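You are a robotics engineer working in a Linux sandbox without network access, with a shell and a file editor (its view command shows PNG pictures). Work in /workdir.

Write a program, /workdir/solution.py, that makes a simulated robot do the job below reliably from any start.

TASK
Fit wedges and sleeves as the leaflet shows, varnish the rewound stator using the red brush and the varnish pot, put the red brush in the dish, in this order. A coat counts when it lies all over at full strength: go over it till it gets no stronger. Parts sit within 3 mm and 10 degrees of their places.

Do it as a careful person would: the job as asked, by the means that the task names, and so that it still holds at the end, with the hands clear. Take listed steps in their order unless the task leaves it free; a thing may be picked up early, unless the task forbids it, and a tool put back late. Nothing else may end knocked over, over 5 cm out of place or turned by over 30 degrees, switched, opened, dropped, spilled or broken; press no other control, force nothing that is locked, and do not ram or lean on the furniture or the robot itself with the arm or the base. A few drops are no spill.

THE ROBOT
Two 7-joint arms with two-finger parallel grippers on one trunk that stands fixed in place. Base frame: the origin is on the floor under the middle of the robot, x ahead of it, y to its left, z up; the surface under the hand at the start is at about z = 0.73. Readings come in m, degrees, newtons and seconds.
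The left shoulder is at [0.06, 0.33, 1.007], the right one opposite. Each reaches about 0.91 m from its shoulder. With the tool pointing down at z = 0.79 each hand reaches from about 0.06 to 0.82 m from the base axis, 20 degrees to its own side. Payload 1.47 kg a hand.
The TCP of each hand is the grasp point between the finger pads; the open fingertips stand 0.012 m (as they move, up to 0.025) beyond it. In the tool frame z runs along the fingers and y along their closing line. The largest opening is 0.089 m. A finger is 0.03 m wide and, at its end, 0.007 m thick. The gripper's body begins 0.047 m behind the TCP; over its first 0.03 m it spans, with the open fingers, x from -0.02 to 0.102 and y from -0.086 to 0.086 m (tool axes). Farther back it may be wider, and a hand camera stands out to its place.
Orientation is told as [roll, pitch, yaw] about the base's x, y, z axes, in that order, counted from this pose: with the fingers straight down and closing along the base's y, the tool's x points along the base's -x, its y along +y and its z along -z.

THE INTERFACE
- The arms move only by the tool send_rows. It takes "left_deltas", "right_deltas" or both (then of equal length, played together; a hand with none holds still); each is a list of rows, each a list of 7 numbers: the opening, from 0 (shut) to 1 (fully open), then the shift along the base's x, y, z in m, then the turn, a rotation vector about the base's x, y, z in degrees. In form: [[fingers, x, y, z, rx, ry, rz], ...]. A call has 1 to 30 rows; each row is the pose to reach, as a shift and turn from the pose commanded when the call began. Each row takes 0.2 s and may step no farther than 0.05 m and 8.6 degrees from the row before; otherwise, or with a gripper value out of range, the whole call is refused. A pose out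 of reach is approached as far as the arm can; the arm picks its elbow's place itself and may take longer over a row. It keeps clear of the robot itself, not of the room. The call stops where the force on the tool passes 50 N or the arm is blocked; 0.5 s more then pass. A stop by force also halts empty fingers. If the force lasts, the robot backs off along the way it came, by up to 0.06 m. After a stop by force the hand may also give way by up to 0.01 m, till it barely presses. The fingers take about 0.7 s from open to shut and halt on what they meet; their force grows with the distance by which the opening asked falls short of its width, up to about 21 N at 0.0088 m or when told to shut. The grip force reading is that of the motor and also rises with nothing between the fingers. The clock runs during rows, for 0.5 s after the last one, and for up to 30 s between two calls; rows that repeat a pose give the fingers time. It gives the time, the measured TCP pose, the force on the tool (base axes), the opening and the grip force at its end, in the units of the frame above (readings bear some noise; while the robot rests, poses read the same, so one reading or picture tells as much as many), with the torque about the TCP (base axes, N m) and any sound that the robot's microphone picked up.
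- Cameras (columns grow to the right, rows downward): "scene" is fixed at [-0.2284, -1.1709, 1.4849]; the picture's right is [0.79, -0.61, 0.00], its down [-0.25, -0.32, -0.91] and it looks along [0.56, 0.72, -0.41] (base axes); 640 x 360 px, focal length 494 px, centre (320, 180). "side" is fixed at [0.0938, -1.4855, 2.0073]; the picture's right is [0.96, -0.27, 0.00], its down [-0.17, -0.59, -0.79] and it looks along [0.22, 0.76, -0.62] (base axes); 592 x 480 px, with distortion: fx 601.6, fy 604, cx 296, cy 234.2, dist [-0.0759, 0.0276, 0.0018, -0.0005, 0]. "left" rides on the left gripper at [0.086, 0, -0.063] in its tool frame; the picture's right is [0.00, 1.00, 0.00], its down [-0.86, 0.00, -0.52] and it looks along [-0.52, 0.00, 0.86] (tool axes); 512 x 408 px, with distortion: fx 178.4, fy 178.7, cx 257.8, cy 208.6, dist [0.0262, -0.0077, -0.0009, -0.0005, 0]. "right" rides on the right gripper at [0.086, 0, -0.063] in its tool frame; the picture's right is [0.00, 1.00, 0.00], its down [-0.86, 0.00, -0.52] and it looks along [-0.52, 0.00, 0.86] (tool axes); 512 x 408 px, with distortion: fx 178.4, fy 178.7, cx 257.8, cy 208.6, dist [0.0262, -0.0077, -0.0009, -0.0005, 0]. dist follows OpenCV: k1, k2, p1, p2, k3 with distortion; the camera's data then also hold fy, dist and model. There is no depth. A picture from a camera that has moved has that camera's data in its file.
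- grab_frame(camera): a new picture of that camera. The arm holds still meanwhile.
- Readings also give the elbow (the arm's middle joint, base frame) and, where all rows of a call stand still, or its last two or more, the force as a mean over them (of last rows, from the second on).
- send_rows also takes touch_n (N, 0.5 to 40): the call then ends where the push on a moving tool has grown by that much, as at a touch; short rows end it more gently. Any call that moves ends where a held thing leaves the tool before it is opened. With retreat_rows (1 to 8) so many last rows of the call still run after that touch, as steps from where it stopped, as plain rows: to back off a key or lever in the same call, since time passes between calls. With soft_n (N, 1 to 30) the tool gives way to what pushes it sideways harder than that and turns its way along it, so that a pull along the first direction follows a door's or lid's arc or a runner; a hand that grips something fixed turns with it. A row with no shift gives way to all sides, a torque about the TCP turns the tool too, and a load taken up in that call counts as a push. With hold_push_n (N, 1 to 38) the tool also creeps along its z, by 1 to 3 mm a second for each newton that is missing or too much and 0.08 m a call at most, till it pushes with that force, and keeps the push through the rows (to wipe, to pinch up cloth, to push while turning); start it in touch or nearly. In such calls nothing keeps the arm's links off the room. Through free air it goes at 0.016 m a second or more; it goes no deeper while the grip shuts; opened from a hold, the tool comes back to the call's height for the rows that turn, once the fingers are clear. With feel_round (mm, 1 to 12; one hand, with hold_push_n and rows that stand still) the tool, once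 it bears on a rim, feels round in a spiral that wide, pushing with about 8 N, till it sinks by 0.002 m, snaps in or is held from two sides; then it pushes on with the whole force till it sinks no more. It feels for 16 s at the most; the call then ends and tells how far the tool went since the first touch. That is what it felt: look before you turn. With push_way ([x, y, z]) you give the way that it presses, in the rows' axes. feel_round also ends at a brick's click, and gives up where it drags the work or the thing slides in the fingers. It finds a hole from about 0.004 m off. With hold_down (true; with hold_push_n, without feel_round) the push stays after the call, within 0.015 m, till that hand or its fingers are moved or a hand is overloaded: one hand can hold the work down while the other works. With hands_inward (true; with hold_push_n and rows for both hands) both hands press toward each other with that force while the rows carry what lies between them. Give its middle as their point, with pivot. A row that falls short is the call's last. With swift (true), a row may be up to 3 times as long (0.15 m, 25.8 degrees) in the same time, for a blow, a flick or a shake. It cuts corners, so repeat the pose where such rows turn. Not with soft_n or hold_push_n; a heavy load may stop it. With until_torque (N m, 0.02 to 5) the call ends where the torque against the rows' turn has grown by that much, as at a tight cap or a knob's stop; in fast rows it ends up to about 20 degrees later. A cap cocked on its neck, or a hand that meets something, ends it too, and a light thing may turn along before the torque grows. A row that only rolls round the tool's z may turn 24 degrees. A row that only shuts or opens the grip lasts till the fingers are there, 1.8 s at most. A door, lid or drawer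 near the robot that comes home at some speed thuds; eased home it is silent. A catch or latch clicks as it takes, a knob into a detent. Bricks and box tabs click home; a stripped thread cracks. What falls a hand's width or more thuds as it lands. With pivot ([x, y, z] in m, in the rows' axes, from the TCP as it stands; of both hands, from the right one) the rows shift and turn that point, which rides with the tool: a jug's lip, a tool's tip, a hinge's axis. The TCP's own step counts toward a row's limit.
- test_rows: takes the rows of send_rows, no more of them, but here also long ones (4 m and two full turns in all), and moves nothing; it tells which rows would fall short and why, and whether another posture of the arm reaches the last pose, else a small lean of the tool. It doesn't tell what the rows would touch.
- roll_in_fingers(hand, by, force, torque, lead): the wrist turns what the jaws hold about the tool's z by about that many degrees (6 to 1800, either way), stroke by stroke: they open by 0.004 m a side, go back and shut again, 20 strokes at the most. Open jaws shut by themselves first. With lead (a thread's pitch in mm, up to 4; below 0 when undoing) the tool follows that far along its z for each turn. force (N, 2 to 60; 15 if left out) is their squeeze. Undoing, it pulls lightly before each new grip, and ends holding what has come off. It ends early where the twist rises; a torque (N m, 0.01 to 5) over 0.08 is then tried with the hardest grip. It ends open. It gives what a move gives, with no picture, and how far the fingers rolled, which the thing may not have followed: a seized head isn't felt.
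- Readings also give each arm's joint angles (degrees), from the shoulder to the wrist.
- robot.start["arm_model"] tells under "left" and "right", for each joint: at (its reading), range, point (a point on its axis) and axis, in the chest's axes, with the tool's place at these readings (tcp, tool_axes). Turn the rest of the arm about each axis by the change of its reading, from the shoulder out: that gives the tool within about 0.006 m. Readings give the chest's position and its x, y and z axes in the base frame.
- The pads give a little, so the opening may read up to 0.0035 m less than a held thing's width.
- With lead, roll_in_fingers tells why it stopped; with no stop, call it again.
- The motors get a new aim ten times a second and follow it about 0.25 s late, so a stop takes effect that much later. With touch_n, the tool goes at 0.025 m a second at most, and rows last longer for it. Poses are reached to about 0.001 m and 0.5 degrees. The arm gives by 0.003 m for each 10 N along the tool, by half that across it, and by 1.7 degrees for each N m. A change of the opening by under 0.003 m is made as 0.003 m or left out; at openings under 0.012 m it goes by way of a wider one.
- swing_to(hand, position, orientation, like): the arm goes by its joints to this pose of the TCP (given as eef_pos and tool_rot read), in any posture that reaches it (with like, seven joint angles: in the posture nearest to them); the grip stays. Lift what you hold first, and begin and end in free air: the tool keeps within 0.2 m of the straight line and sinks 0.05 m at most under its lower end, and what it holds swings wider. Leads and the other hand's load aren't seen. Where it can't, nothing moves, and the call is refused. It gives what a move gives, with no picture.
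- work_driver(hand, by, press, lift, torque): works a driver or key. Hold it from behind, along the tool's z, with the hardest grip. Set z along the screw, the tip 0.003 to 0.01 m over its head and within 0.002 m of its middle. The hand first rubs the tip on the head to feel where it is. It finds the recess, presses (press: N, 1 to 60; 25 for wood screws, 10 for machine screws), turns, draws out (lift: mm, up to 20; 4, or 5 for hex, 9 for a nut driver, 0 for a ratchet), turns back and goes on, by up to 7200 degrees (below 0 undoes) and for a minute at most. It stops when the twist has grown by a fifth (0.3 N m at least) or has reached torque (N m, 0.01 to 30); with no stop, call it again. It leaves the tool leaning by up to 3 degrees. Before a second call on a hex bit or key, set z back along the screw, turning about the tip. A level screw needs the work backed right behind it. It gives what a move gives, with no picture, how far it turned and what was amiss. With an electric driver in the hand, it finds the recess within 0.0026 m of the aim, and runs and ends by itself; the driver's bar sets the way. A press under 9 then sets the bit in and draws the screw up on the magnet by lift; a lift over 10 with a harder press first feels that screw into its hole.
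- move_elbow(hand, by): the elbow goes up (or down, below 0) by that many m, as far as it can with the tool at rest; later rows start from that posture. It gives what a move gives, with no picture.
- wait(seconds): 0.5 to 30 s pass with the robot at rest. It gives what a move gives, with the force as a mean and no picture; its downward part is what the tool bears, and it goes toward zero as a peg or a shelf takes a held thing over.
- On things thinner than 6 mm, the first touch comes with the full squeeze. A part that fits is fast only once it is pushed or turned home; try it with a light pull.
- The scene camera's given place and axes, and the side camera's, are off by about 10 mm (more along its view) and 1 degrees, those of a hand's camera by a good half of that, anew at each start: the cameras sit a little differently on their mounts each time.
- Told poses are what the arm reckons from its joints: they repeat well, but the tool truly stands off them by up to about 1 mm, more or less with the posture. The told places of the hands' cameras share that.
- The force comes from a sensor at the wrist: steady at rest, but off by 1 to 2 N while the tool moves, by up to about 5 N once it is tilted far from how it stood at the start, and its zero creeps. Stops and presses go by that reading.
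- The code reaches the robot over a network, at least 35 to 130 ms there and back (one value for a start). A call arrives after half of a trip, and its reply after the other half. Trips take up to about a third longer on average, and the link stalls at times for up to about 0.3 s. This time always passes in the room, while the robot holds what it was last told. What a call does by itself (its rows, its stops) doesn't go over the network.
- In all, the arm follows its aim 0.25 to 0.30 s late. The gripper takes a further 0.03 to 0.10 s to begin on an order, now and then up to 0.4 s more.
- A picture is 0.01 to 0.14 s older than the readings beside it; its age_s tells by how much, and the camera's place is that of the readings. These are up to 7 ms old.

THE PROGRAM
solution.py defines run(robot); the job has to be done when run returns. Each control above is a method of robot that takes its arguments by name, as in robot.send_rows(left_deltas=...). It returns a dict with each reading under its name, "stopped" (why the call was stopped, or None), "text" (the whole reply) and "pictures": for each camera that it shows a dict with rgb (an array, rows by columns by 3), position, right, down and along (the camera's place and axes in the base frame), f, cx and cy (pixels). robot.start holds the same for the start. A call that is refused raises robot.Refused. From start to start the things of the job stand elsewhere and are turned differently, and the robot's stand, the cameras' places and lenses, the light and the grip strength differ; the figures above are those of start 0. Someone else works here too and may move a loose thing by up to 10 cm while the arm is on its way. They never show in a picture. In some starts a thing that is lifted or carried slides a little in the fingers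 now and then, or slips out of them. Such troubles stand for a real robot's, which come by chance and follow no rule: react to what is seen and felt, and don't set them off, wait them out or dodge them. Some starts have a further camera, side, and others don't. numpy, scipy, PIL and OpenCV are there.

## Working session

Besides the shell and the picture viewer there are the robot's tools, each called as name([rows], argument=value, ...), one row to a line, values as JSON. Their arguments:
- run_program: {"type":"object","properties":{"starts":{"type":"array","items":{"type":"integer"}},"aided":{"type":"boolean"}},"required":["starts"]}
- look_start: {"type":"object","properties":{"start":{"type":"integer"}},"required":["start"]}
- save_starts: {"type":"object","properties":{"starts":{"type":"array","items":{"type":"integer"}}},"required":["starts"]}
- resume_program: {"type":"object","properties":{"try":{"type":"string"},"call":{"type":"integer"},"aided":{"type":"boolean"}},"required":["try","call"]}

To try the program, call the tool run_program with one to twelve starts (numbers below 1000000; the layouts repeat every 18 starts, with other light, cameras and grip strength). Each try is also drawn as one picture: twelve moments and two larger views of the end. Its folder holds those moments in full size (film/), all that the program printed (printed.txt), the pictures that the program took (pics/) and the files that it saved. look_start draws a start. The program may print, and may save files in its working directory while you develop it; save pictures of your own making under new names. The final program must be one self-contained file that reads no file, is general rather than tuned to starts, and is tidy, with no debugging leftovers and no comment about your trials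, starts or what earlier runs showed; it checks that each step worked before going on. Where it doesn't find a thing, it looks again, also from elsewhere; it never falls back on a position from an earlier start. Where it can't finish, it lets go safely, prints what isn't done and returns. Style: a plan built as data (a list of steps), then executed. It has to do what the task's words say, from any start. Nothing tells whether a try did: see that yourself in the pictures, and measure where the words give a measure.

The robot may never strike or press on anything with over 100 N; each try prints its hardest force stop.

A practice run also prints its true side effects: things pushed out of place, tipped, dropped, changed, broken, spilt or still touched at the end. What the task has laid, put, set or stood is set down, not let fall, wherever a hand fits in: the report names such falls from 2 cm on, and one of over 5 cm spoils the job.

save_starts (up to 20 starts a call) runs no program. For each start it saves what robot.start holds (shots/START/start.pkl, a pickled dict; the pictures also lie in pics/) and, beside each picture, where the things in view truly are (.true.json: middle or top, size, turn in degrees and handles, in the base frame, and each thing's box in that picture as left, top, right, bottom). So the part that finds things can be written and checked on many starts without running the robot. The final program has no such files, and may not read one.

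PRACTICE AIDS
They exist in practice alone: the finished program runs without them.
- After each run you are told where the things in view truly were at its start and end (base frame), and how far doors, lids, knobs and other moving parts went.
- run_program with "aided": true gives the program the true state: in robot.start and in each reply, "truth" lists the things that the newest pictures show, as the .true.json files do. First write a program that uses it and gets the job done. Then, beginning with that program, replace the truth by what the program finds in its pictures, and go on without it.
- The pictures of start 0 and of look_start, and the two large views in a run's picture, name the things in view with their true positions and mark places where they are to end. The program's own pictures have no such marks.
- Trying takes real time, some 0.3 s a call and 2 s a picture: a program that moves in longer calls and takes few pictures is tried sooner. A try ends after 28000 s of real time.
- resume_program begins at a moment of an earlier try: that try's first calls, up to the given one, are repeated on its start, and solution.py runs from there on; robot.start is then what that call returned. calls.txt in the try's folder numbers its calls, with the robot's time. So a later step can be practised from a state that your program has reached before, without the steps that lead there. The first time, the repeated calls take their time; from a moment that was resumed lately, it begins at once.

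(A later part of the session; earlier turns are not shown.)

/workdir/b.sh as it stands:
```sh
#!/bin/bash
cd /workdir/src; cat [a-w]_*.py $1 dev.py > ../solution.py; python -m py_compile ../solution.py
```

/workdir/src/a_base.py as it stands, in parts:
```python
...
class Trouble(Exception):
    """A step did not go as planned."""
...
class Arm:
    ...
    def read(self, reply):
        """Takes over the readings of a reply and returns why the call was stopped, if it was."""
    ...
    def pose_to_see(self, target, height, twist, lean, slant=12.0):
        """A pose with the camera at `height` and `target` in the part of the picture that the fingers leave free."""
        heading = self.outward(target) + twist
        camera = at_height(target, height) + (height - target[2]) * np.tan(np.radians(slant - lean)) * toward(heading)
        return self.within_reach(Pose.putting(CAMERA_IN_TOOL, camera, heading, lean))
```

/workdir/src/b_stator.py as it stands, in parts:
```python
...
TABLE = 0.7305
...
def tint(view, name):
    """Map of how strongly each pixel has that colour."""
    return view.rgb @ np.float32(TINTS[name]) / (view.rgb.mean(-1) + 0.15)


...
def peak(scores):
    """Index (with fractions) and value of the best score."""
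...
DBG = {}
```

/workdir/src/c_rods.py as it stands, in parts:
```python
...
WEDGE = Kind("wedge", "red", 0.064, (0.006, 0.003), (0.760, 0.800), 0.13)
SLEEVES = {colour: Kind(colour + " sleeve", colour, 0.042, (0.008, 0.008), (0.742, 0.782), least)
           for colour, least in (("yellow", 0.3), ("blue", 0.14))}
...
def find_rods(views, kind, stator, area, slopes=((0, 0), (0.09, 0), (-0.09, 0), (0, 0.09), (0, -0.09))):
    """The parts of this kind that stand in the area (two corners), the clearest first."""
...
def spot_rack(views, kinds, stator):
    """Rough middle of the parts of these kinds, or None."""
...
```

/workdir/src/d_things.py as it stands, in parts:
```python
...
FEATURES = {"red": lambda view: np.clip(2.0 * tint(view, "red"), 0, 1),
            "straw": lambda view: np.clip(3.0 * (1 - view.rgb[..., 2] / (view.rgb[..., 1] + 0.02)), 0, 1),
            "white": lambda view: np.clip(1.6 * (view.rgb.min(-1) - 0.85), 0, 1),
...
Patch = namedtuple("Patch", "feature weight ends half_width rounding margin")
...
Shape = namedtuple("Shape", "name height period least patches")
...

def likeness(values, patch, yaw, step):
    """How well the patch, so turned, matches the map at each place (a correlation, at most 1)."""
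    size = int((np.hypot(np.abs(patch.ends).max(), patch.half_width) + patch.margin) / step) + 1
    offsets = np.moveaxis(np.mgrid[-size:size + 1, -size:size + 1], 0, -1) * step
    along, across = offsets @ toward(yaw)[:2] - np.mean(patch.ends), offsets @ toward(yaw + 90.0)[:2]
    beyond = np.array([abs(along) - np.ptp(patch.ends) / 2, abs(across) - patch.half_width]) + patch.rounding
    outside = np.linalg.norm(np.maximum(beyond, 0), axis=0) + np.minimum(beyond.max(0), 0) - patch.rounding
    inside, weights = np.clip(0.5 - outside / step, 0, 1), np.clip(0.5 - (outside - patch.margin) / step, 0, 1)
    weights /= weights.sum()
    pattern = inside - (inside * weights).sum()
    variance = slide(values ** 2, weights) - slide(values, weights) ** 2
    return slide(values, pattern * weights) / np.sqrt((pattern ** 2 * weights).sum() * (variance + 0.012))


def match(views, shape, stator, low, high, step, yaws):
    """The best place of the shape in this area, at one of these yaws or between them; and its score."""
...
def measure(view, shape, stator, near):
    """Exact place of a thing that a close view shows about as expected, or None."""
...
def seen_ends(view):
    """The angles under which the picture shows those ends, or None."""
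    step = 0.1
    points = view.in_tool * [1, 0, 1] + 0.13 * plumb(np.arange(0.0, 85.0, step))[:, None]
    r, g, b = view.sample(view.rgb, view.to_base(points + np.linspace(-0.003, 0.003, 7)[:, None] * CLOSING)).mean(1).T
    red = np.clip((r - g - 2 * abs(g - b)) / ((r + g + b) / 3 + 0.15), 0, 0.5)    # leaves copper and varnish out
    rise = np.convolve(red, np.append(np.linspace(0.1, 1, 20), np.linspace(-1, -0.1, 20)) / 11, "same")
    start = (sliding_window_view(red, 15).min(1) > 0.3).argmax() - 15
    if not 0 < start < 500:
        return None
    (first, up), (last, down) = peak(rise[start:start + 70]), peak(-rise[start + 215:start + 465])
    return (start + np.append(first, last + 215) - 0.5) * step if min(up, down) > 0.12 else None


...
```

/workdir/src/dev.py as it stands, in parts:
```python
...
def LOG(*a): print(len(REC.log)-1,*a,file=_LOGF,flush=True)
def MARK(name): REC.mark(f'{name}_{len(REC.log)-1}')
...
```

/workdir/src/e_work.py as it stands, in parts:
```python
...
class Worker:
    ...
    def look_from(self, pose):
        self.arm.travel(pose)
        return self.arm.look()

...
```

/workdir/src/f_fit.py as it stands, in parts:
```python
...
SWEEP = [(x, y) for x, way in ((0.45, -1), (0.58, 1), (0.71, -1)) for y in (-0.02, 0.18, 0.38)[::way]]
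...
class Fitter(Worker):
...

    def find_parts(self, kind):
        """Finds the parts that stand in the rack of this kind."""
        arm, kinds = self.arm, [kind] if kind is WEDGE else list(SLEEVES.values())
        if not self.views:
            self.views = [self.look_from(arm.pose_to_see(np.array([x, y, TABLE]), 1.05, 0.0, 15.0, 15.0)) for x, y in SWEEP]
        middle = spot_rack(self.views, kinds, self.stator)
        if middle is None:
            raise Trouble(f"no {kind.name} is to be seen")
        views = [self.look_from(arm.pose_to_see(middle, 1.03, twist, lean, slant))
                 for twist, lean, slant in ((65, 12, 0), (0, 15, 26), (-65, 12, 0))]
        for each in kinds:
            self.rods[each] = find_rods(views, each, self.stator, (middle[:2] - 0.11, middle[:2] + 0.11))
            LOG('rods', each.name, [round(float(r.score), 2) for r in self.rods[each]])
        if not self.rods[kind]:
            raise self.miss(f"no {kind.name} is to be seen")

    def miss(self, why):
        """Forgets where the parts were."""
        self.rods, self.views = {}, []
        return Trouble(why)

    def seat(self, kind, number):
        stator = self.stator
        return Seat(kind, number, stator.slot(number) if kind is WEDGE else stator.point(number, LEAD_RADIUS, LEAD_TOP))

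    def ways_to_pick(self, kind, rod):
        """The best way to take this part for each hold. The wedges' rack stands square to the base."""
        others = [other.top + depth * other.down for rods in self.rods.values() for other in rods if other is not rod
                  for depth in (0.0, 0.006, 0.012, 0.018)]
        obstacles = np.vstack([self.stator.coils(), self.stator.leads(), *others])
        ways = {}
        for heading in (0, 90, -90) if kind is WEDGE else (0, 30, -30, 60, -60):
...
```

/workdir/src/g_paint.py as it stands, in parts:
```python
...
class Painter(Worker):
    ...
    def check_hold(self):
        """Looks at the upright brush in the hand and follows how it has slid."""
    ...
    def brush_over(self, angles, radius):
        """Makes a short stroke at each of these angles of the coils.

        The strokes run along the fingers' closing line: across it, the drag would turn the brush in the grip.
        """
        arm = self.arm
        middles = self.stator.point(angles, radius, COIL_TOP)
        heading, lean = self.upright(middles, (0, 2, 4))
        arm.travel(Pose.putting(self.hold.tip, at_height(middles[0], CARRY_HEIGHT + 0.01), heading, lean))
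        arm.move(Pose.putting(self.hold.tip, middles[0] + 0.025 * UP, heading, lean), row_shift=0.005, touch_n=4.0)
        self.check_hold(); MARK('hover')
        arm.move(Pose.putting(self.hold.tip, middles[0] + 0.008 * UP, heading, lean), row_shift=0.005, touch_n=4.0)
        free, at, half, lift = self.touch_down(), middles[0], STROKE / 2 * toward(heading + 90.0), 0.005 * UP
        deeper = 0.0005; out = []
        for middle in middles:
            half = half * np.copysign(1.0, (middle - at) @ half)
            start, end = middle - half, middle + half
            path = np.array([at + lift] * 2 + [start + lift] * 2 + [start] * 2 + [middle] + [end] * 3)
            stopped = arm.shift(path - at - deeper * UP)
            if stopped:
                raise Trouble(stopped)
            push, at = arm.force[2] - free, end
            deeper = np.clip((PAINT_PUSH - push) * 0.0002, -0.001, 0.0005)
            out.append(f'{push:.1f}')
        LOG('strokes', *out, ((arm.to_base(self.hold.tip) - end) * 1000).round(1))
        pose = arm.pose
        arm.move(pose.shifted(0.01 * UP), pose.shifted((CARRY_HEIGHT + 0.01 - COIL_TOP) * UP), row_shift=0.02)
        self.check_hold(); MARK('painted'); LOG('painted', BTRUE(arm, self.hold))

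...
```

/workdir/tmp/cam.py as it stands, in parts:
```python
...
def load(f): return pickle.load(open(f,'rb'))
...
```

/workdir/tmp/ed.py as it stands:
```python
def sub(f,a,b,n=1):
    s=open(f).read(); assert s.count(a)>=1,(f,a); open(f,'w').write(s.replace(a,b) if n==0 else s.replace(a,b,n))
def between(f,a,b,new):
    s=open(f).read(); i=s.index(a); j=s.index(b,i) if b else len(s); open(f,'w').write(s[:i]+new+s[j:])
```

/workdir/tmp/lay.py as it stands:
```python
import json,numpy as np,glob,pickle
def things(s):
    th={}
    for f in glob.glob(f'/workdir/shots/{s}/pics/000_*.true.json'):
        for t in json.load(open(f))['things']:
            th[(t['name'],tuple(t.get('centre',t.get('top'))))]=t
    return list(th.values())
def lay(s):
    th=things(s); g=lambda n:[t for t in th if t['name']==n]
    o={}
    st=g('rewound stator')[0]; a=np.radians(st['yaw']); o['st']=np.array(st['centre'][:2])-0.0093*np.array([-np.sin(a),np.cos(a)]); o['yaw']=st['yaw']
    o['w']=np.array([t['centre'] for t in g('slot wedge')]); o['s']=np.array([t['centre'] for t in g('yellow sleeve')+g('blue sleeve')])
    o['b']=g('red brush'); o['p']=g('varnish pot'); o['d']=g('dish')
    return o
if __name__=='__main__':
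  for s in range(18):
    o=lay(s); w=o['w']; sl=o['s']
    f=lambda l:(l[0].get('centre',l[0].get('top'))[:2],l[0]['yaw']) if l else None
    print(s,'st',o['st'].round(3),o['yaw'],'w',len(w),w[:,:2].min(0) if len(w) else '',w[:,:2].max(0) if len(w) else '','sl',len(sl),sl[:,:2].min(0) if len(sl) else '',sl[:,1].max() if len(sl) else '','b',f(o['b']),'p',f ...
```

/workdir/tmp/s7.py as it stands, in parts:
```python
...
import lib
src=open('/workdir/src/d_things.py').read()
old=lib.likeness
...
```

```bash
cd /workdir/tmp; cat > k5.py <<'E'
from lib import *
D=pickle.load(open('ends.pkl','rb'))
def new(rgb):
    step=0.1
    r,g,b=rgb.T
    red = (r - g - 2 * abs(g - b)) / ((r + g + b) / 3 + 0.15)
    windows = sliding_window_view(red, 15)
    first = (windows.min(1) > 0.47).argmax()
    last = first + 200 + (windows[first + 200:].max(1) < 0.05).argmax()
    if not (15 < first < 500 and 215 < last - first < 450): return None
    rise = np.convolve(np.clip(red, 0, 0.5), np.append(np.linspace(0.1, 1, 20), np.linspace(-1, -0.1, 20)), "same")
    return np.array([first - 10 + peak(rise[first - 10:first + 5])[0][0], last - 15 + peak(-rise[last - 15:last + 5])[0][0]])*step-0.05
N=np.array([new(x[2]) if new(x[2]) is not None else [np.nan]*2 for x in D]); O=np.array([x[3] for x in D])
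print('none',np.isnan(N[:,0]).sum(),[D[i][:2] for i in np.where(np.isnan(N[:,0]))[0]])
for i in np.where(abs(N-O).max(1)>0.25)[0]: print(i,D[i][:2],O[i-1].round(1),O[i].round(1),N[i].round(1),N[i+1].round(1))
print(np.nanmedian(N-O,0))
E
python k5.py
```

```text
none 0 []
577 ('028_start226', 'dipped_771') [31.  63.5] [29.1 63.6] [30.6 63.6] [31.4 63.6]
582 ('028_start226', 'dipped_831') [31.1 63.6] [29.4 63.7] [30.  63.7] [31.2 63.8]
587 ('028_start226', 'dipped_880') [31.3 63.8] [29.4 63.8] [29.6 63.8] [31.2 63.8]
597 ('028_start226', 'dipped_988') [31.4 64.1] [29.3 64.1] [29.6 64.1] [31. 64.]
618 ('028_start227', 'hover_759') [32.3 63.7] [32.5 63.9] [32.5 65.1] [32.6 63.3]
628 ('028_start227', 'hover_871') [32.4 63.7] [32.5 63.6] [32.5 65. ] [32.4 63.7]
638 ('028_start227', 'hover_983') [32.4 64.1] [32.4 64.2] [32.4 65.6] [32.4 64.1]
658 ('028_start227', 'hover_1219') [32.5 64.7] [32.3 64.8] [32.3 65.4] [32.3 64.9]
668 ('028_start227', 'hover_1344') [32.5 65. ] [32.2 65.1] [32.2 68.4] [32.2 65.1]
676 ('028_start227', 'overpot_1455') [32.2 65.5] [30.  65.5] [31.8 65.5] [32.5 65.5]
678 ('028_start227', 'hover_1469') [32.5 65.5] [32.1 65.4] [32.1 68.9] [32.3 64.8]
688 ('028_start227', 'hover_1594') [32.6 65. ] [32.3 65.1] [32.3 68.4] [32.3 65.1]
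828 ('029_start10682', 'hover_728') [31.6 62.3] [31.7 71.7] [31.7 62.3] [31.3 63.5]
927 ('029_start44021', 'hover_740') [29.3 61.8] [29.4 61.7] [29.4 64.5] [29.4 61.8]
937 ('029_start44021', 'hover_847') [29.6 62. ] [29.2 62. ] [29.2 62.3] [29.2 62.2]
947 ('029_start44021', 'hover_955') [29.5 62.7] [29.1 62.7] [29.1 63.4] [29.1 62.8]
1018 ('029_start5117', 'painted_1100') [25.8 62.5] [25.5 63.1] [27.  63.1] [29.6 55.9]
1170 ('029_start9569', 'overpot_668') [32.1 64.6] [24.2 64.8] [32.4 64.8] [32.4 64.7]
1197 ('029_start9569', 'hover_936') [32.1 65.6] [31.9 65.6] [31.9 68.7] [31.8 65.6]
[3.34878791e-11 1.75788273e-11]
```

```bash
cd /workdir/tmp; cat > k5.py <<'E'
from lib import *
D=pickle.load(open('ends.pkl','rb'))
def new(rgb):
    step,pads=0.1,420
    r,g,b=rgb.T
    red = np.clip((r - g - 2 * abs(g - b)) / ((r + g + b) / 3 + 0.15), 0, 0.5)
    rise = np.convolve(red, np.append(np.linspace(0.1, 1, 20), np.linspace(-1, -0.1, 20)) / 11, "same")
    breaks = np.append(np.flatnonzero(sliding_window_view(red, 15).max(1) < 0.04),[0,len(red)])
    start, end = breaks[breaks < pads].max(), breaks[breaks >= pads].min()+10
    if not 230 < end-start < 480: return None
    (first, up), (last, down) = peak(rise[start:start+80]), peak(-rise[end-90:end])
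    return (np.append(start+first, end-90+last) - 0.5) * step if min(up, down) > 0.12 else None
N=np.array([new(x[2]) if new(x[2]) is not None else [np.nan]*2 for x in D]); O=np.array([x[3] for x in D])
print('none',np.isnan(N[:,0]).sum(),[D[i][:2] for i in np.where(np.isnan(N[:,0]))[0]])
for i in np.where(abs(N-O).max(1)>0.25)[0]: print(i,D[i][:2],O[i-1].round(1),O[i].round(1),N[i].round(1),N[i+1].round(1))
print(np.nanmedian(N-O,0))
E
python k5.py
```

```text
none 0 []
572 ('028_start226', 'dipped_722') [30.5 63.6] [31.  63.5] [28.  63.5] [31.4 63.6]
676 ('028_start227', 'overpot_1455') [32.2 65.5] [30.  65.5] [29.6 65.5] [32.5 65.5]
828 ('029_start10682', 'hover_728') [31.6 62.3] [31.7 71.7] [31.7 62.3] [31.3 63.5]
921 ('029_start44021', 'dipped_686') [29.2 61.6] [29.3 61.5] [21.4 61.5] [29.5 61.5]
925 ('029_start44021', 'overpot_727') [29.4 61.7] [29.6 61.7] [24.6 61.7] [29.3 61.8]
940 ('029_start44021', 'overpot_894') [29.2 62.2] [28.9 62.3] [25.5 62.3] [29.6 62.3]
1170 ('029_start9569', 'overpot_668') [32.1 64.6] [24.2 64.8] [32.4 64.8] [32.4 64.7]
[0. 0.]
```

```bash
cd /workdir/tmp; cat > k5.py <<'E'
from lib import *
D=pickle.load(open('ends.pkl','rb'))
def new(rgb,T):
    step=0.1
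    r,g,b=rgb.T
    red = np.clip((r - g - 2 * abs(g - b)) / ((r + g + b) / 3 + 0.15), 0, 0.5)
    rise = np.convolve(red, np.append(np.linspace(0.1, 1, 20), np.linspace(-1, -0.1, 20)) / 11, "same")
    most = sliding_window_view(red, 15).max(1)
    start, end = 380 - (most[380::-1] < T).argmax(), 430 + (most[420:] < 0.04).argmax()
    if not 230 < end-start < 480: return None
    (first, up), (last, down) = peak(rise[start:start+50]), peak(-rise[end-90:end])
    return (np.append(start+first, end-90+last) - 0.5) * step if min(up, down) > 0.12 else None
for T in (0.2,0.25,0.3,0.35):
  N=np.array([new(x[2],T) if new(x[2],T) is not None else [np.nan]*2 for x in D]); O=np.array([x[3] for x in D])
  print(T,'none',np.isnan(N[:,0]).sum(),[D[i][:2] for i in np.where(np.isnan(N[:,0]))[0]][:5])
  for i in np.where(abs(N-O).max(1)>0.25)[0][:12]: print(i,D[i][:2],O[i-1].round(1),O[i].round(1),N[i].round(1),N[i+1].round(1))
E
python k5.py
```

```text
0.2 none 0 []
572 ('028_start226', 'dipped_722') [30.5 63.6] [31.  63.5] [28.  63.5] [31.4 63.6]
676 ('028_start227', 'overpot_1455') [32.2 65.5] [30.  65.5] [29.6 65.5] [32.5 65.5]
828 ('029_start10682', 'hover_728') [31.6 62.3] [31.7 71.7] [31.7 62.3] [31.3 63.5]
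940 ('029_start44021', 'overpot_894') [29.2 62.2] [28.9 62.3] [25.5 62.3] [29.6 62.3]
1170 ('029_start9569', 'overpot_668') [32.1 64.6] [24.2 64.8] [32.4 64.8] [32.4 64.7]
0.25 none 0 []
572 ('028_start226', 'dipped_722') [30.5 63.6] [31.  63.5] [28.  63.5] [31.4 63.6]
676 ('028_start227', 'overpot_1455') [32.2 65.5] [30.  65.5] [29.6 65.5] [32.5 65.5]
828 ('029_start10682', 'hover_728') [31.6 62.3] [31.7 71.7] [31.7 62.3] [31.3 63.5]
940 ('029_start44021', 'overpot_894') [29.2 62.2] [28.9 62.3] [25.5 62.3] [29.6 62.3]
1170 ('029_start9569', 'overpot_668') [32.1 64.6] [24.2 64.8] [32.4 64.8] [32.4 64.7]
0.3 none 0 []
572 ('028_start226', 'dipped_722') [30.5 63.6] [31.  63.5] [28.  63.5] [31.4 63.6]
676 ('028_start227', 'overpot_1455') [32.2 65.5] [30.  65.5] [29.6 65.5] [32.5 65.5]
828 ('029_start10682', 'hover_728') [31.6 62.3] [31.7 71.7] [31.7 62.3] [31.3 63.5]
1170 ('029_start9569', 'overpot_668') [32.1 64.6] [24.2 64.8] [32.4 64.8] [32.4 64.7]
0.35 none 0 []
676 ('028_start227', 'overpot_1455') [32.2 65.5] [30.  65.5] [31.8 65.5] [32.5 65.5]
828 ('029_start10682', 'hover_728') [31.6 62.3] [31.7 71.7] [31.7 62.3] [31.3 63.5]
1170 ('029_start9569', 'overpot_668') [32.1 64.6] [24.2 64.8] [32.4 64.8] [32.4 64.7]
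```

```bash
cd /workdir; cp -r src old/src6; cat > tmp/p1.py <<'E'
from ed import *
f='src/d_things.py'
sub(f,'''    start = (sliding_window_view(red, 15).min(1) > 0.3).argmax() - 15
    if not 0 < start < 500:
        return None
    (first, up), (last, down) = peak(rise[start:start + 70]), peak(-rise[start + 215:start + 465])
    return (start + np.append(first, last + 215) - 0.5) * step if min(up, down) > 0.12 else None
''','''    # The handle is the unbroken run of red that passes between the pads, some 40 degrees from the tool's z.
    most = sliding_window_view(red, 15).max(1)
    start, end = 380 - (most[380::-1] < 0.33).argmax(), 430 + (most[420:] < 0.04).argmax()
    if not 230 < end - start < 480:
        return None
    (first, up), (last, down) = peak(rise[start:start + 50]), peak(-rise[end - 90:end])
    return (np.append(start + first, end - 90 + last) - 0.5) * step if min(up, down) > 0.12 else None
''')
f='src/g_paint.py'
sub(f,'''        self.check_hold(); MARK('hover')
''','''        self.check_hold(); MARK('hover')
        if abs(self.hold.lean - lean) > 10:
            raise Trouble("the brush has turned in the fingers")
''')
E
PYTHONPATH=tmp python tmp/p1.py; ./b.sh; cat tmp/lay.py; grep -h -E 'measure (pot|dish|brush)' runs/029_start5004/log.txt; echo; grep -h ' tip ' runs/029*/log.txt | awk '{print $3}' | sort | uniq -c; grep -c -E '^[0-9]+ touch -?[0-9.]+ \[' runs/029*/log.txt
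```

```text
import json,numpy as np,glob,pickle
def things(s):
    th={}
    for f in glob.glob(f'/workdir/shots/{s}/pics/000_*.true.json'):
        for t in json.load(open(f))['things']:
            th[(t['name'],tuple(t.get('centre',t.get('top'))))]=t
    return list(th.values())
def lay(s):
    th=things(s); g=lambda n:[t for t in th if t['name']==n]
    o={}
    st=g('rewound stator')[0]; a=np.radians(st['yaw']); o['st']=np.array(st['centre'][:2])-0.0093*np.array([-np.sin(a),np.cos(a)]); o['yaw']=st['yaw']
    o['w']=np.array([t['centre'] for t in g('slot wedge')]); o['s']=np.array([t['centre'] for t in g('yellow sleeve')+g('blue sleeve')])
    o['b']=g('red brush'); o['p']=g('varnish pot'); o['d']=g('dish')
    return o
if __name__=='__main__':
  for s in range(18):
    o=lay(s); w=o['w']; sl=o['s']
    f=lambda l:(l[0].get('centre',l[0].get('top'))[:2],l[0]['yaw']) if l else None
    print(s,'st',o['st'].round(3),o['yaw'],'w',len(w),w[:,:2].min(0) if len(w) else '',w[:,:2].max(0) if len(w) else '','sl',len(sl),sl[:,:2].min(0) if len(sl) else '',sl[:,1].max() if len(sl) else '','b',f(o['b']),'p',f(o['p']),'d',f(o['d']))
642 measure dish 0.83 (array([ 0.6026, -0.41  ,  0.744 ]), np.float64(163.9))
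646 measure brush 0.91 (array([ 0.3815, -0.3423,  0.741 ]), np.float64(134.6))
650 measure pot 0.69 (array([ 0.6212, -0.263 ,  0.792 ]), np.float64(0.0))
662 measure brush 0.78 (array([ 0.3795, -0.3398,  0.741 ]), np.float64(134.6))
997 measure pot 0.67 (array([ 0.6214, -0.2632,  0.792 ]), np.float64(0.0))
1007 measure dish 0.8 (array([ 0.6024, -0.41  ,  0.744 ]), np.float64(163.7))
1017 measure dish 0.49 (array([ 0.6043, -0.4113,  0.744 ]), np.float64(163.5))
1017 measure brush 0.91 (array([ 0.6065, -0.4127,  0.741 ]), np.float64(523.8))

     24 blue
    108 wedge
     24 yellow
runs/029_start10682/log.txt:0
runs/029_start21795/log.txt:0
runs/029_start32908/log.txt:0
runs/029_start44021/log.txt:0
runs/029_start5004/log.txt:0
runs/029_start5117/log.txt:0
runs/029_start55134/log.txt:0
runs/029_start6230/log.txt:1
runs/029_start66247/log.txt:0
runs/029_start7343/log.txt:0
runs/029_start8456/log.txt:0
runs/029_start9569/log.txt:0
```

```bash
cd /workdir/tmp; cat > k6.py <<'E'
from lay import *
import re
for d in sorted(glob.glob('../runs/02[789]_start*')):
    s=int(d.split('start')[1]); o=lay(s%18); t=open(d+'/log.txt').read(); row=[]
    for n,k in (('brush','b'),('pot','p'),('dish','d')):
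        m=re.findall(r'measure %s \S+ \(array\(\[(.*?)\]'%n,t)
        if not m or not o[k]: row.append('--'); continue
        c=np.array(m[0].split(','),float)[:2]; tr=np.array(o[k][0].get('centre',o[k][0].get('top'))[:2])
        row.append('%s %.0f'%(n,1000*np.linalg.norm(c-tr)))
    tips=[np.linalg.norm(np.array(x.split(),float)) for x in re.findall(r'tip \D+ [\d.]+ -?\d+ \[(.*?)\]',t)]
    print(d[8:],*row,'| tips max %.1f'%max(tips),'n>2:',sum(x>2 for x in tips), 'touches',len(re.findall(r'\d+ touch -?[0-9.]+ \[',t)))
E
python k6.py
```

```text
027_start109 brush 1 pot 1 -- | tips max 2.9 n>2: 4 touches 1
027_start111 brush 1 pot 1 -- | tips max 1.3 n>2: 0 touches 0
027_start112 brush 2 pot 3 -- | tips max 3.8 n>2: 8 touches 0
027_start114 brush 2 pot 1 dish 6 | tips max 2.7 n>2: 3 touches 0
027_start115 brush 1 pot 1 -- | tips max 2.8 n>2: 2 touches 14
027_start116 brush 1 pot 1 dish 1 | tips max 2.2 n>2: 2 touches 3
027_start118 brush 1 pot 2 dish 3 | tips max 2.2 n>2: 1 touches 1
027_start119 -- -- -- | tips max 1.7 n>2: 0 touches 4
027_start120 brush 1 pot 2 dish 5 | tips max 2.4 n>2: 1 touches 0
027_start122 brush 1 pot 1 -- | tips max 1.9 n>2: 0 touches 0
027_start123 brush 2 pot 3 dish 2 | tips max 2.7 n>2: 5 touches 0
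027_start124 brush 0 pot 1 -- | tips max 2.0 n>2: 1 touches 1
028_start216 brush 2 pot 1 dish 4 | tips max 1.2 n>2: 0 touches 0
028_start218 brush 1 pot 1 -- | tips max 2.1 n>2: 1 touches 0
028_start219 brush 2 pot 1 -- | tips max 1.9 n>2: 0 touches 6
028_start221 brush 2 pot 2 dish 2 | tips max 2.2 n>2: 1 touches 0
028_start223 brush 1 pot 1 -- | tips max 2.1 n>2: 1 touches 6
028_start225 brush 2 pot 3 dish 2 | tips max 3.5 n>2: 3 touches 0
028_start226 brush 1 pot 3 dish 4 | tips max 1.9 n>2: 0 touches 0
028_start227 brush 1 pot 4 dish 2 | tips max 1.9 n>2: 0 touches 0
028_start229 brush 1 pot 0 -- | tips max 2.7 n>2: 2 touches 0
028_start230 brush 0 pot 1 -- | tips max 1.7 n>2: 0 touches 1
028_start232 brush 1 pot 2 -- | tips max 2.5 n>2: 1 touches 0
028_start233 brush 1 pot 4 dish 2 | tips max 1.7 n>2: 0 touches 0
029_start10682 brush 1 pot 0 dish 1 | tips max 1.8 n>2: 0 touches 0
029_start21795 brush 2 pot 2 dish 3 | tips max 1.2 n>2: 0 touches 0
029_start32908 brush 1 pot 3 -- | tips max 1.4 n>2: 0 touches 0
029_start44021 brush 1 pot 1 dish 3 | tips max 1.2 n>2: 0 touches 0
029_start5004 brush 1 pot 2 dish 3 | tips max 2.2 n>2: 1 touches 0
029_start5117 brush 1 pot 1 dish 3 | tips max 0.9 n>2: 0 touches 0
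029_start55134 brush 1 pot 1 dish 2 | tips max 3.4 n>2: 3 touches 0
029_start6230 brush 1 pot 1 -- | tips max 3.4 n>2: 1 touches 1
029_start66247 brush 2 pot 2 -- | tips max 1.6 n>2: 0 touches 0
029_start7343 brush 1 pot 1 dish 6 | tips max 1.7 n>2: 0 touches 0
029_start8456 brush 2 pot 3 -- | tips max 1.3 n>2: 0 touches 0
029_start9569 brush 1 pot 3 dish 2 | tips max 1.5 n>2: 0 touches 0
```

```bash
cd /workdir/tmp; cat > k7.py <<'E'
import re,glob,numpy as np
for d in sorted(glob.glob('../runs/02[78]_start*')):
    t=open(d+'/log.txt').read(); row=[]
    for m in re.finditer(r'\d+ (tip|err) .*?true centre off \[(.*?)\]',t):
        v=np.array(m[2].split(),float)
        row.append(f"{m[1][0]}{v[2]:.0f}")
    print(d[8:],*row)
    print('     brush',*[x for x in re.findall(r'\d+ hold \[(\S+)',t)][::3])
E
python k7.py | cut -c1-220
```

```text
027_start109 t-0 e0 t1 e0 t0 e1 t0 e0 t-0 e0 t0 e-0 t0 e-0 t0 e0 t0 e1 t-0 e0 t0 e1 t0 e-0 t-0 e0 t0 e0
     brush 28.5 28.3 28.3 28.4 28.3 28.1 28.1 28.1 28.3 28.1 28.1
027_start111 t0 e0 t1 e0 t-0 e1 t0 e-0 t-0 e-1 t0 e1 t0 e-0 t-0 e0 t1 e1 t-0 e-0 t0 e-0 t1 e-0 t1 e-0
     brush 31.8 31. 31.7 31.3 31.9 31.9 31.7 31.7 31.6 31.7 31.7
027_start112 t-0 e0 t0 e0 t0 e-0 t1 e0 t-0 e0 t0 e0 t0 e0 t-0 e0 t0 e0 t0 e-1 t0 e-0 t-1 e-0 t0 e-0
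     brush 34.2 34.2 34. 34.2 34. 34. 34. 33.9 34. 33.9 33.9
027_start114 t1 e1 t-0 e0 t2 e4 t1 e0 t0 e0 t0 e0 t0 e0 t0 e0 t1 e-0 t0 e-0 t-0 e-0 t-0 e0 t0 e-0
     brush 34.6 34.4 34.3 34.2 34.3 34.2 34.1 32.8 32.9 32.9 32.9
027_start115 t1 e2 t1 e1 e1 e1 e0 e0 t1 e1 t1 e1 e-0 e0 t2 e4 t1 e0 t0 e0 t0 e-0 t1 e2 t1 e1 e1 e2 e1 e1 t0 e1 t1 e1 t-1 e-1 t0 e-0 t-1 e-1 t-0 e-1 t-0 e-2
     brush 30.3 30.3 29.8 30.1 27.3 27.4 27.2 26.3 26.4 24.7 24.8
027_start116 t1 e0 t0 e1 t0 e1 t0 e-0 e-0 e-0 t1 e0 t0 e1 t1 e1 t0 e0 t0 e1 t1 e1 t1 e0 t-0 e-0 t-0 e-1 t-0 e0
     brush 31.1 30.8 30.7 29.6 29. 29. 28.6 28.1 27.9 27.8 27.8
027_start118 t-0 e-0 t-0 e0 t-0 e0 t-0 e-0 t-0 e1 t-0 e0 t1 e0 t0 e0 t0 e1 t-0 e-0 t-0 e-1 t-0 e0 t0 e0 t0 e0
     brush 30.5 29.5 30.2 28.6 30.2 30.1 30.2 30.1 29. 30.2 30.1
027_start119 t0 e0 t-0 e-0 t0 e0 t1 e1 t0 e1 t3 e3 t-0 e0 t-0 e0 t-0 e0 t-0 e0 t-0 e-0 t0 e0 t0 e0 t0 e0 t1 t1 e0
     brush
027_start120 t0 e1 t0 e0 t0 e1 t-0 e0 t0 e0 t-0 e1 t0 e-0 t0 e0 t0 e-0 t-0 e0 t0 e-0 t-0 e-0 t-0 e-0
     brush 30.9 30.7 30.2 30.7 30.6 30.5 30.6 30.5 30.6 30.4 30.4
027_start122 t1 e1 t1 e1 t0 e1 t0 e1 t0 e-0 t-0 e0 t0 e0 t0 e0 t0 e0 t1 e0 t0 e-0 t1 e0 t1 e0
     brush 29.5 30.5 29.8 30.3 30.4 30.1 30.2 29.9 30. 30.1 30.3
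027_start123 t1 e0 t0 e0 t-0 e0 t0 e1 t0 e0 t0 e-0 t1 e1 t2 e2 t0 e0 t-0 e-0 t-0 e-0 t-0 e-0 t-0 e-0
     brush 36.4 36.1 34.8 34.5 34.7 34.6 34.4 34.3 34.4 34.2 34.2
027_start124 t0 e1 t-0 e0 t0 e1 t1 e1 t0 e-0 t2 e2 t0 e0 t0 e0 t2 e2 t0 e2 t-0 e-0 t-0 e-0 t-0 e-0 t0 e0
     brush 35. 35. 34.9 35.1 34. 33.9 32.5 32.4 32.5 32.3 32.3 32.3 32.1 32.2 32.3
028_start216 t1 e1 t1 e0 t1 e1 t0 e-0 t0 e0 t-0 e-0 t0 e1 t0 e0 t-0 e-0 t-0 e-0 t0 e-0 t0 e0 t-0 e0
     brush 35. 34.2 34. 33.7 33.8 33.4 33.3 33.1 31. 29.8
028_start218 t0 e1 t1 e1 t0 e2 t1 e0 t0 e-0 t-0 e0 t-0 e-0 t0 e0 t2 e2 t0 e-0 t0 e-0 t-0 e-0 t0 e-0
     brush 28.6 28.5 28.6 28.5 28.5 28.5 28.4 28.5 28.3 26.6
028_start219 t0 e-0 t0 e1 t0 e0 t1 e0 t0 e0 t0 e0 t0 e0 t0 e1 e1 e0 e0 e0 t1 e0 t0 e0 t-1 e-1 t0 e0 t-0 e1 t-0 e-0 t-0 e1
     brush 34. 34.1 33.8 34. 33.9 33.9 33.9 34. 33.7 33.6 33.8 33.8 33.9 33.7 33.6 33.7 33.7 32.7 33.5 33.8 33.5 33.4 32.8 33.4 33.6 33.4 33.4
028_start221 t0 e0 t0 e0 t0 e-0 t1 e1 t0 e0 t0 e0 t0 e0 t1 e-0 t1 e1 t0 e0 t-1 e-0 t0 e-0 t-0 e-0
     brush 34.8 34.7 34.5 34.2 34.5 34.3 34.4 34.3 34.1 34.2
028_start223 t0 e0 t0 e0 t1 e0 t1 e1 t-0 e1 t0 e0 t0 e0 e1 e1 e1 e0 t1 e0 t-1 e0 t-0 e0 t0 e-0 t0 e0 t-0 e-1 t0 e-0 t-1 e-0
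     brush 30.7 30.8 30.9 30.7 30.9 30.6 30.5 30.6 30.5 30.5
028_start225 t0 e0 t-0 e1 t-0 e1 t-0 e-0 t0 e1 t0 e0 t0 e1 t0 e0 t1 e0 t1 e-0 t0 e0 t-0 e-0 t-1 e0
     brush 32. 32. 32. 31.7 31.8 31.8 31.7 31.7 31.6 31.7
028_start226 t-0 e0 t0 e0 t-0 e0 t0 e1 t0 e0 t1 e0 t0 e0 t-0 e1 t1 e1 t-0 e0 t-1 e-0 t0 e-0 t-0 e0
     brush 31.6 31.5 31. 31.4 29.6 31.4 31.3 31.4 31.2 29.4 31.3 31.2 31.3 31.2
028_start227 t1 e1 t1 e1 t1 e1 t0 e0 t-0 e0 t0 e0 t1 e0 t-0 e0 t-0 e0 t0 e-0 t-1 e0 t0 e-0 t-1 e-0
     brush 32.4 32.7 32.8 32.7 32.8 32.6 32.6 32.9 32.5 32.4 32.6 32.5 32.8 32.5 32.6 32.5 32.4 32.1 32.3 32.6 32.3 32.3 31.9 32.4 32.7 32.5 32.4
028_start229 t0 e0 t0 e0 t0 e1 t1 e1 t-0 e0 t-0 e1 t0 e-0 t1 e1 t2 e2 t-0 e1 t0 e-0 t1 e0 t1 e1
     brush 31.2 31.2 31.2 29.9 30.1 29.8 28.9 28.6 28.7 27.8
028_start230 t0 e0 t0 e0 t1 e-0 t0 e0 t2 e3 t0 e-0 t0 e1 t2 e2 t0 e0 t-0 e-0 t0 e1 t0 e0 t0 e-0 t-0 e0
     brush 32.9 33.4 33.4 33.3 33.4 33. 33.2 31.1 31.4 31.5
028_start232 t0 e1 t0 e0 t-0 e1 t-0 e0 t0 e1 t0 e0 t-0 e0 t0 e-0 t0 e0 t0 e0 t1 e0 t0 e0 t-0 e-0
     brush 34.7 34.7 34.6 34.3 34.6 34.5 34.4 34.4 34.1 34.4 34.2 34.1 34.2 34.
028_start233 t2 e2 t0 e0 t0 e0 t0 e0 t-0 e1 t0 e0 t2 e2 t0 e1 t-0 e0 t0 e-0 t-2 e-1 t-1 e-1 t0 e-0
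     brush 28.7 28.9 28.9 28.7 28.7 28.6 28.6 28.7 28.6 28.7
```

```bash
cd /workdir
cat > tmp/p2.py <<'E'
from ed import *
f='src/d_things.py'
sub(f,'''            "straw": lambda''','''            "yellow": lambda view: np.clip(2.0 * tint(view, "yellow"), 0, 1),
            "blue": lambda view: np.clip(2.0 * tint(view, "blue"), 0, 1),
            "straw": lambda''')
sub(f,'''def likeness(''','''def lying(kind):
    """The shape of a wedge or sleeve that lies flat."""
    patch = Patch(kind.colour, 1.0, (-kind.length / 2, kind.length / 2), kind.widths[0] / 2, 0.0, 0.009)
    return Shape(kind.name, TABLE + kind.widths[1], 180, 0.6, (patch,))


def likeness(''')
f='src/f_fit.py'
between(f,'''    def find_parts(self, kind):''','''    def miss(self, why):''','''    def find_parts(self, kind):
        """Finds the parts that stand in the rack of this kind."""
        arm, kinds = self.arm, [kind] if kind is WEDGE else list(SLEEVES.values())
        if not self.views:
            self.views = [self.look_from(arm.pose_to_see(np.array([x, y, TABLE]), 1.05, 0.0, 15.0, 15.0)) for x, y in SWEEP]
        middle = spot_rack(self.views, kinds, self.stator)
        if middle is None:
            return
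        views = [self.look_from(arm.pose_to_see(middle, 1.03, twist, lean, slant))
                 for twist, lean, slant in ((65, 12, 0), (0, 15, 26), (-65, 12, 0))]
        for each in kinds:
            self.rods[each] = find_rods(views, each, self.stator, (middle[:2] - 0.11, middle[:2] + 0.11))
            LOG('rods', each.name, [round(float(r.score), 2) for r in self.rods[each]])

    def find_fallen(self, kind):
        """The place of a part of this kind that lies on the table or on a rack."""
        shape, yaws = lying(kind), np.arange(0.0, 181.0, 7.5)
        found = [match([view], shape, self.stator, view.position[:2] - 0.17, view.position[:2] + 0.17, 0.0015, yaws)
                 for view in self.views]
        place, score = max(found, key=lambda pair: pair[1])
        LOG('fallen', [(p.centre[:2].round(3).tolist(), round(float(s), 2)) for p, s in found])
        if score < shape.least:
            raise self.miss(f"no {kind.name} is to be seen")
        for height in (1.03, 1.0):
            place = measure(self.look_from(self.arm.pose_to_see(place.centre, height, 0.0, 10.0, 10.0)), shape, self.stator, place); MARK('fallen')
            LOG('fallen', DBG['measure'], place)
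            if place is None:
                raise self.miss(f"the {kind.name} is not where it was")
        return place

''')
E
PYTHONPATH=tmp python tmp/p2.py; cat tmp/ed.py; sed -n 45,85p src/f_fit.py
```

```text
def sub(f,a,b,n=1):
    s=open(f).read(); assert s.count(a)>=1,(f,a); open(f,'w').write(s.replace(a,b) if n==0 else s.replace(a,b,n))
def between(f,a,b,new):
    s=open(f).read(); i=s.index(a); j=s.index(b,i) if b else len(s); open(f,'w').write(s[:i]+new+s[j:])
                self.bench.stator, self.bench.lost, self.views = stator, False, []
                return
        raise Trouble("the stator is not to be seen")

    def look_over_stator(self, lean, aside=0.0, over=None):
        """A view of the stator from straight above; its place is brought up to date by it."""
        arm, centre = self.arm, self.stator.centre
        target = (centre if over is None else over) + aside * toward(arm.outward(centre) + 90)
        view = self.look_from(arm.pose_to_see(target, 1.07, 0.0, lean, lean))
        stator = refit(view, self.stator, self.bench.wedged)
        LOG('refit', DBG.get('refit'))
        if stator is None:
            raise self.bench.miss("the stator is not where it was")
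        self.bench.stator = stator
        return view

    def find_parts(self, kind):
        """Finds the parts that stand in the rack of this kind."""
        arm, kinds = self.arm, [kind] if kind is WEDGE else list(SLEEVES.values())
        if not self.views:
            self.views = [self.look_from(arm.pose_to_see(np.array([x, y, TABLE]), 1.05, 0.0, 15.0, 15.0)) for x, y in SWEEP]
        middle = spot_rack(self.views, kinds, self.stator)
        if middle is None:
            return
        views = [self.look_from(arm.pose_to_see(middle, 1.03, twist, lean, slant))
                 for twist, lean, slant in ((65, 12, 0), (0, 15, 26), (-65, 12, 0))]
        for each in kinds:
            self.rods[each] = find_rods(views, each, self.stator, (middle[:2] - 0.11, middle[:2] + 0.11))
            LOG('rods', each.name, [round(float(r.score), 2) for r in self.rods[each]])

    def find_fallen(self, kind):
        """The place of a part of this kind that lies on the table or on a rack."""
        shape, yaws = lying(kind), np.arange(0.0, 181.0, 7.5)
        found = [match([view], shape, self.stator, view.position[:2] - 0.17, view.position[:2] + 0.17, 0.0015, yaws)
                 for view in self.views]
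        place, score = max(found, key=lambda pair: pair[1])
        LOG('fallen', [(p.centre[:2].round(3).tolist(), round(float(s), 2)) for p, s in found])
        if score < shape.least:
            raise self.miss(f"no {kind.name} is to be seen")
        for height in (1.03, 1.0):
            place = measure(self.look_from(self.arm.pose_to_see(place.centre, height, 0.0, 10.0, 10.0)), shape, self.stator, place); MARK('fallen')
```

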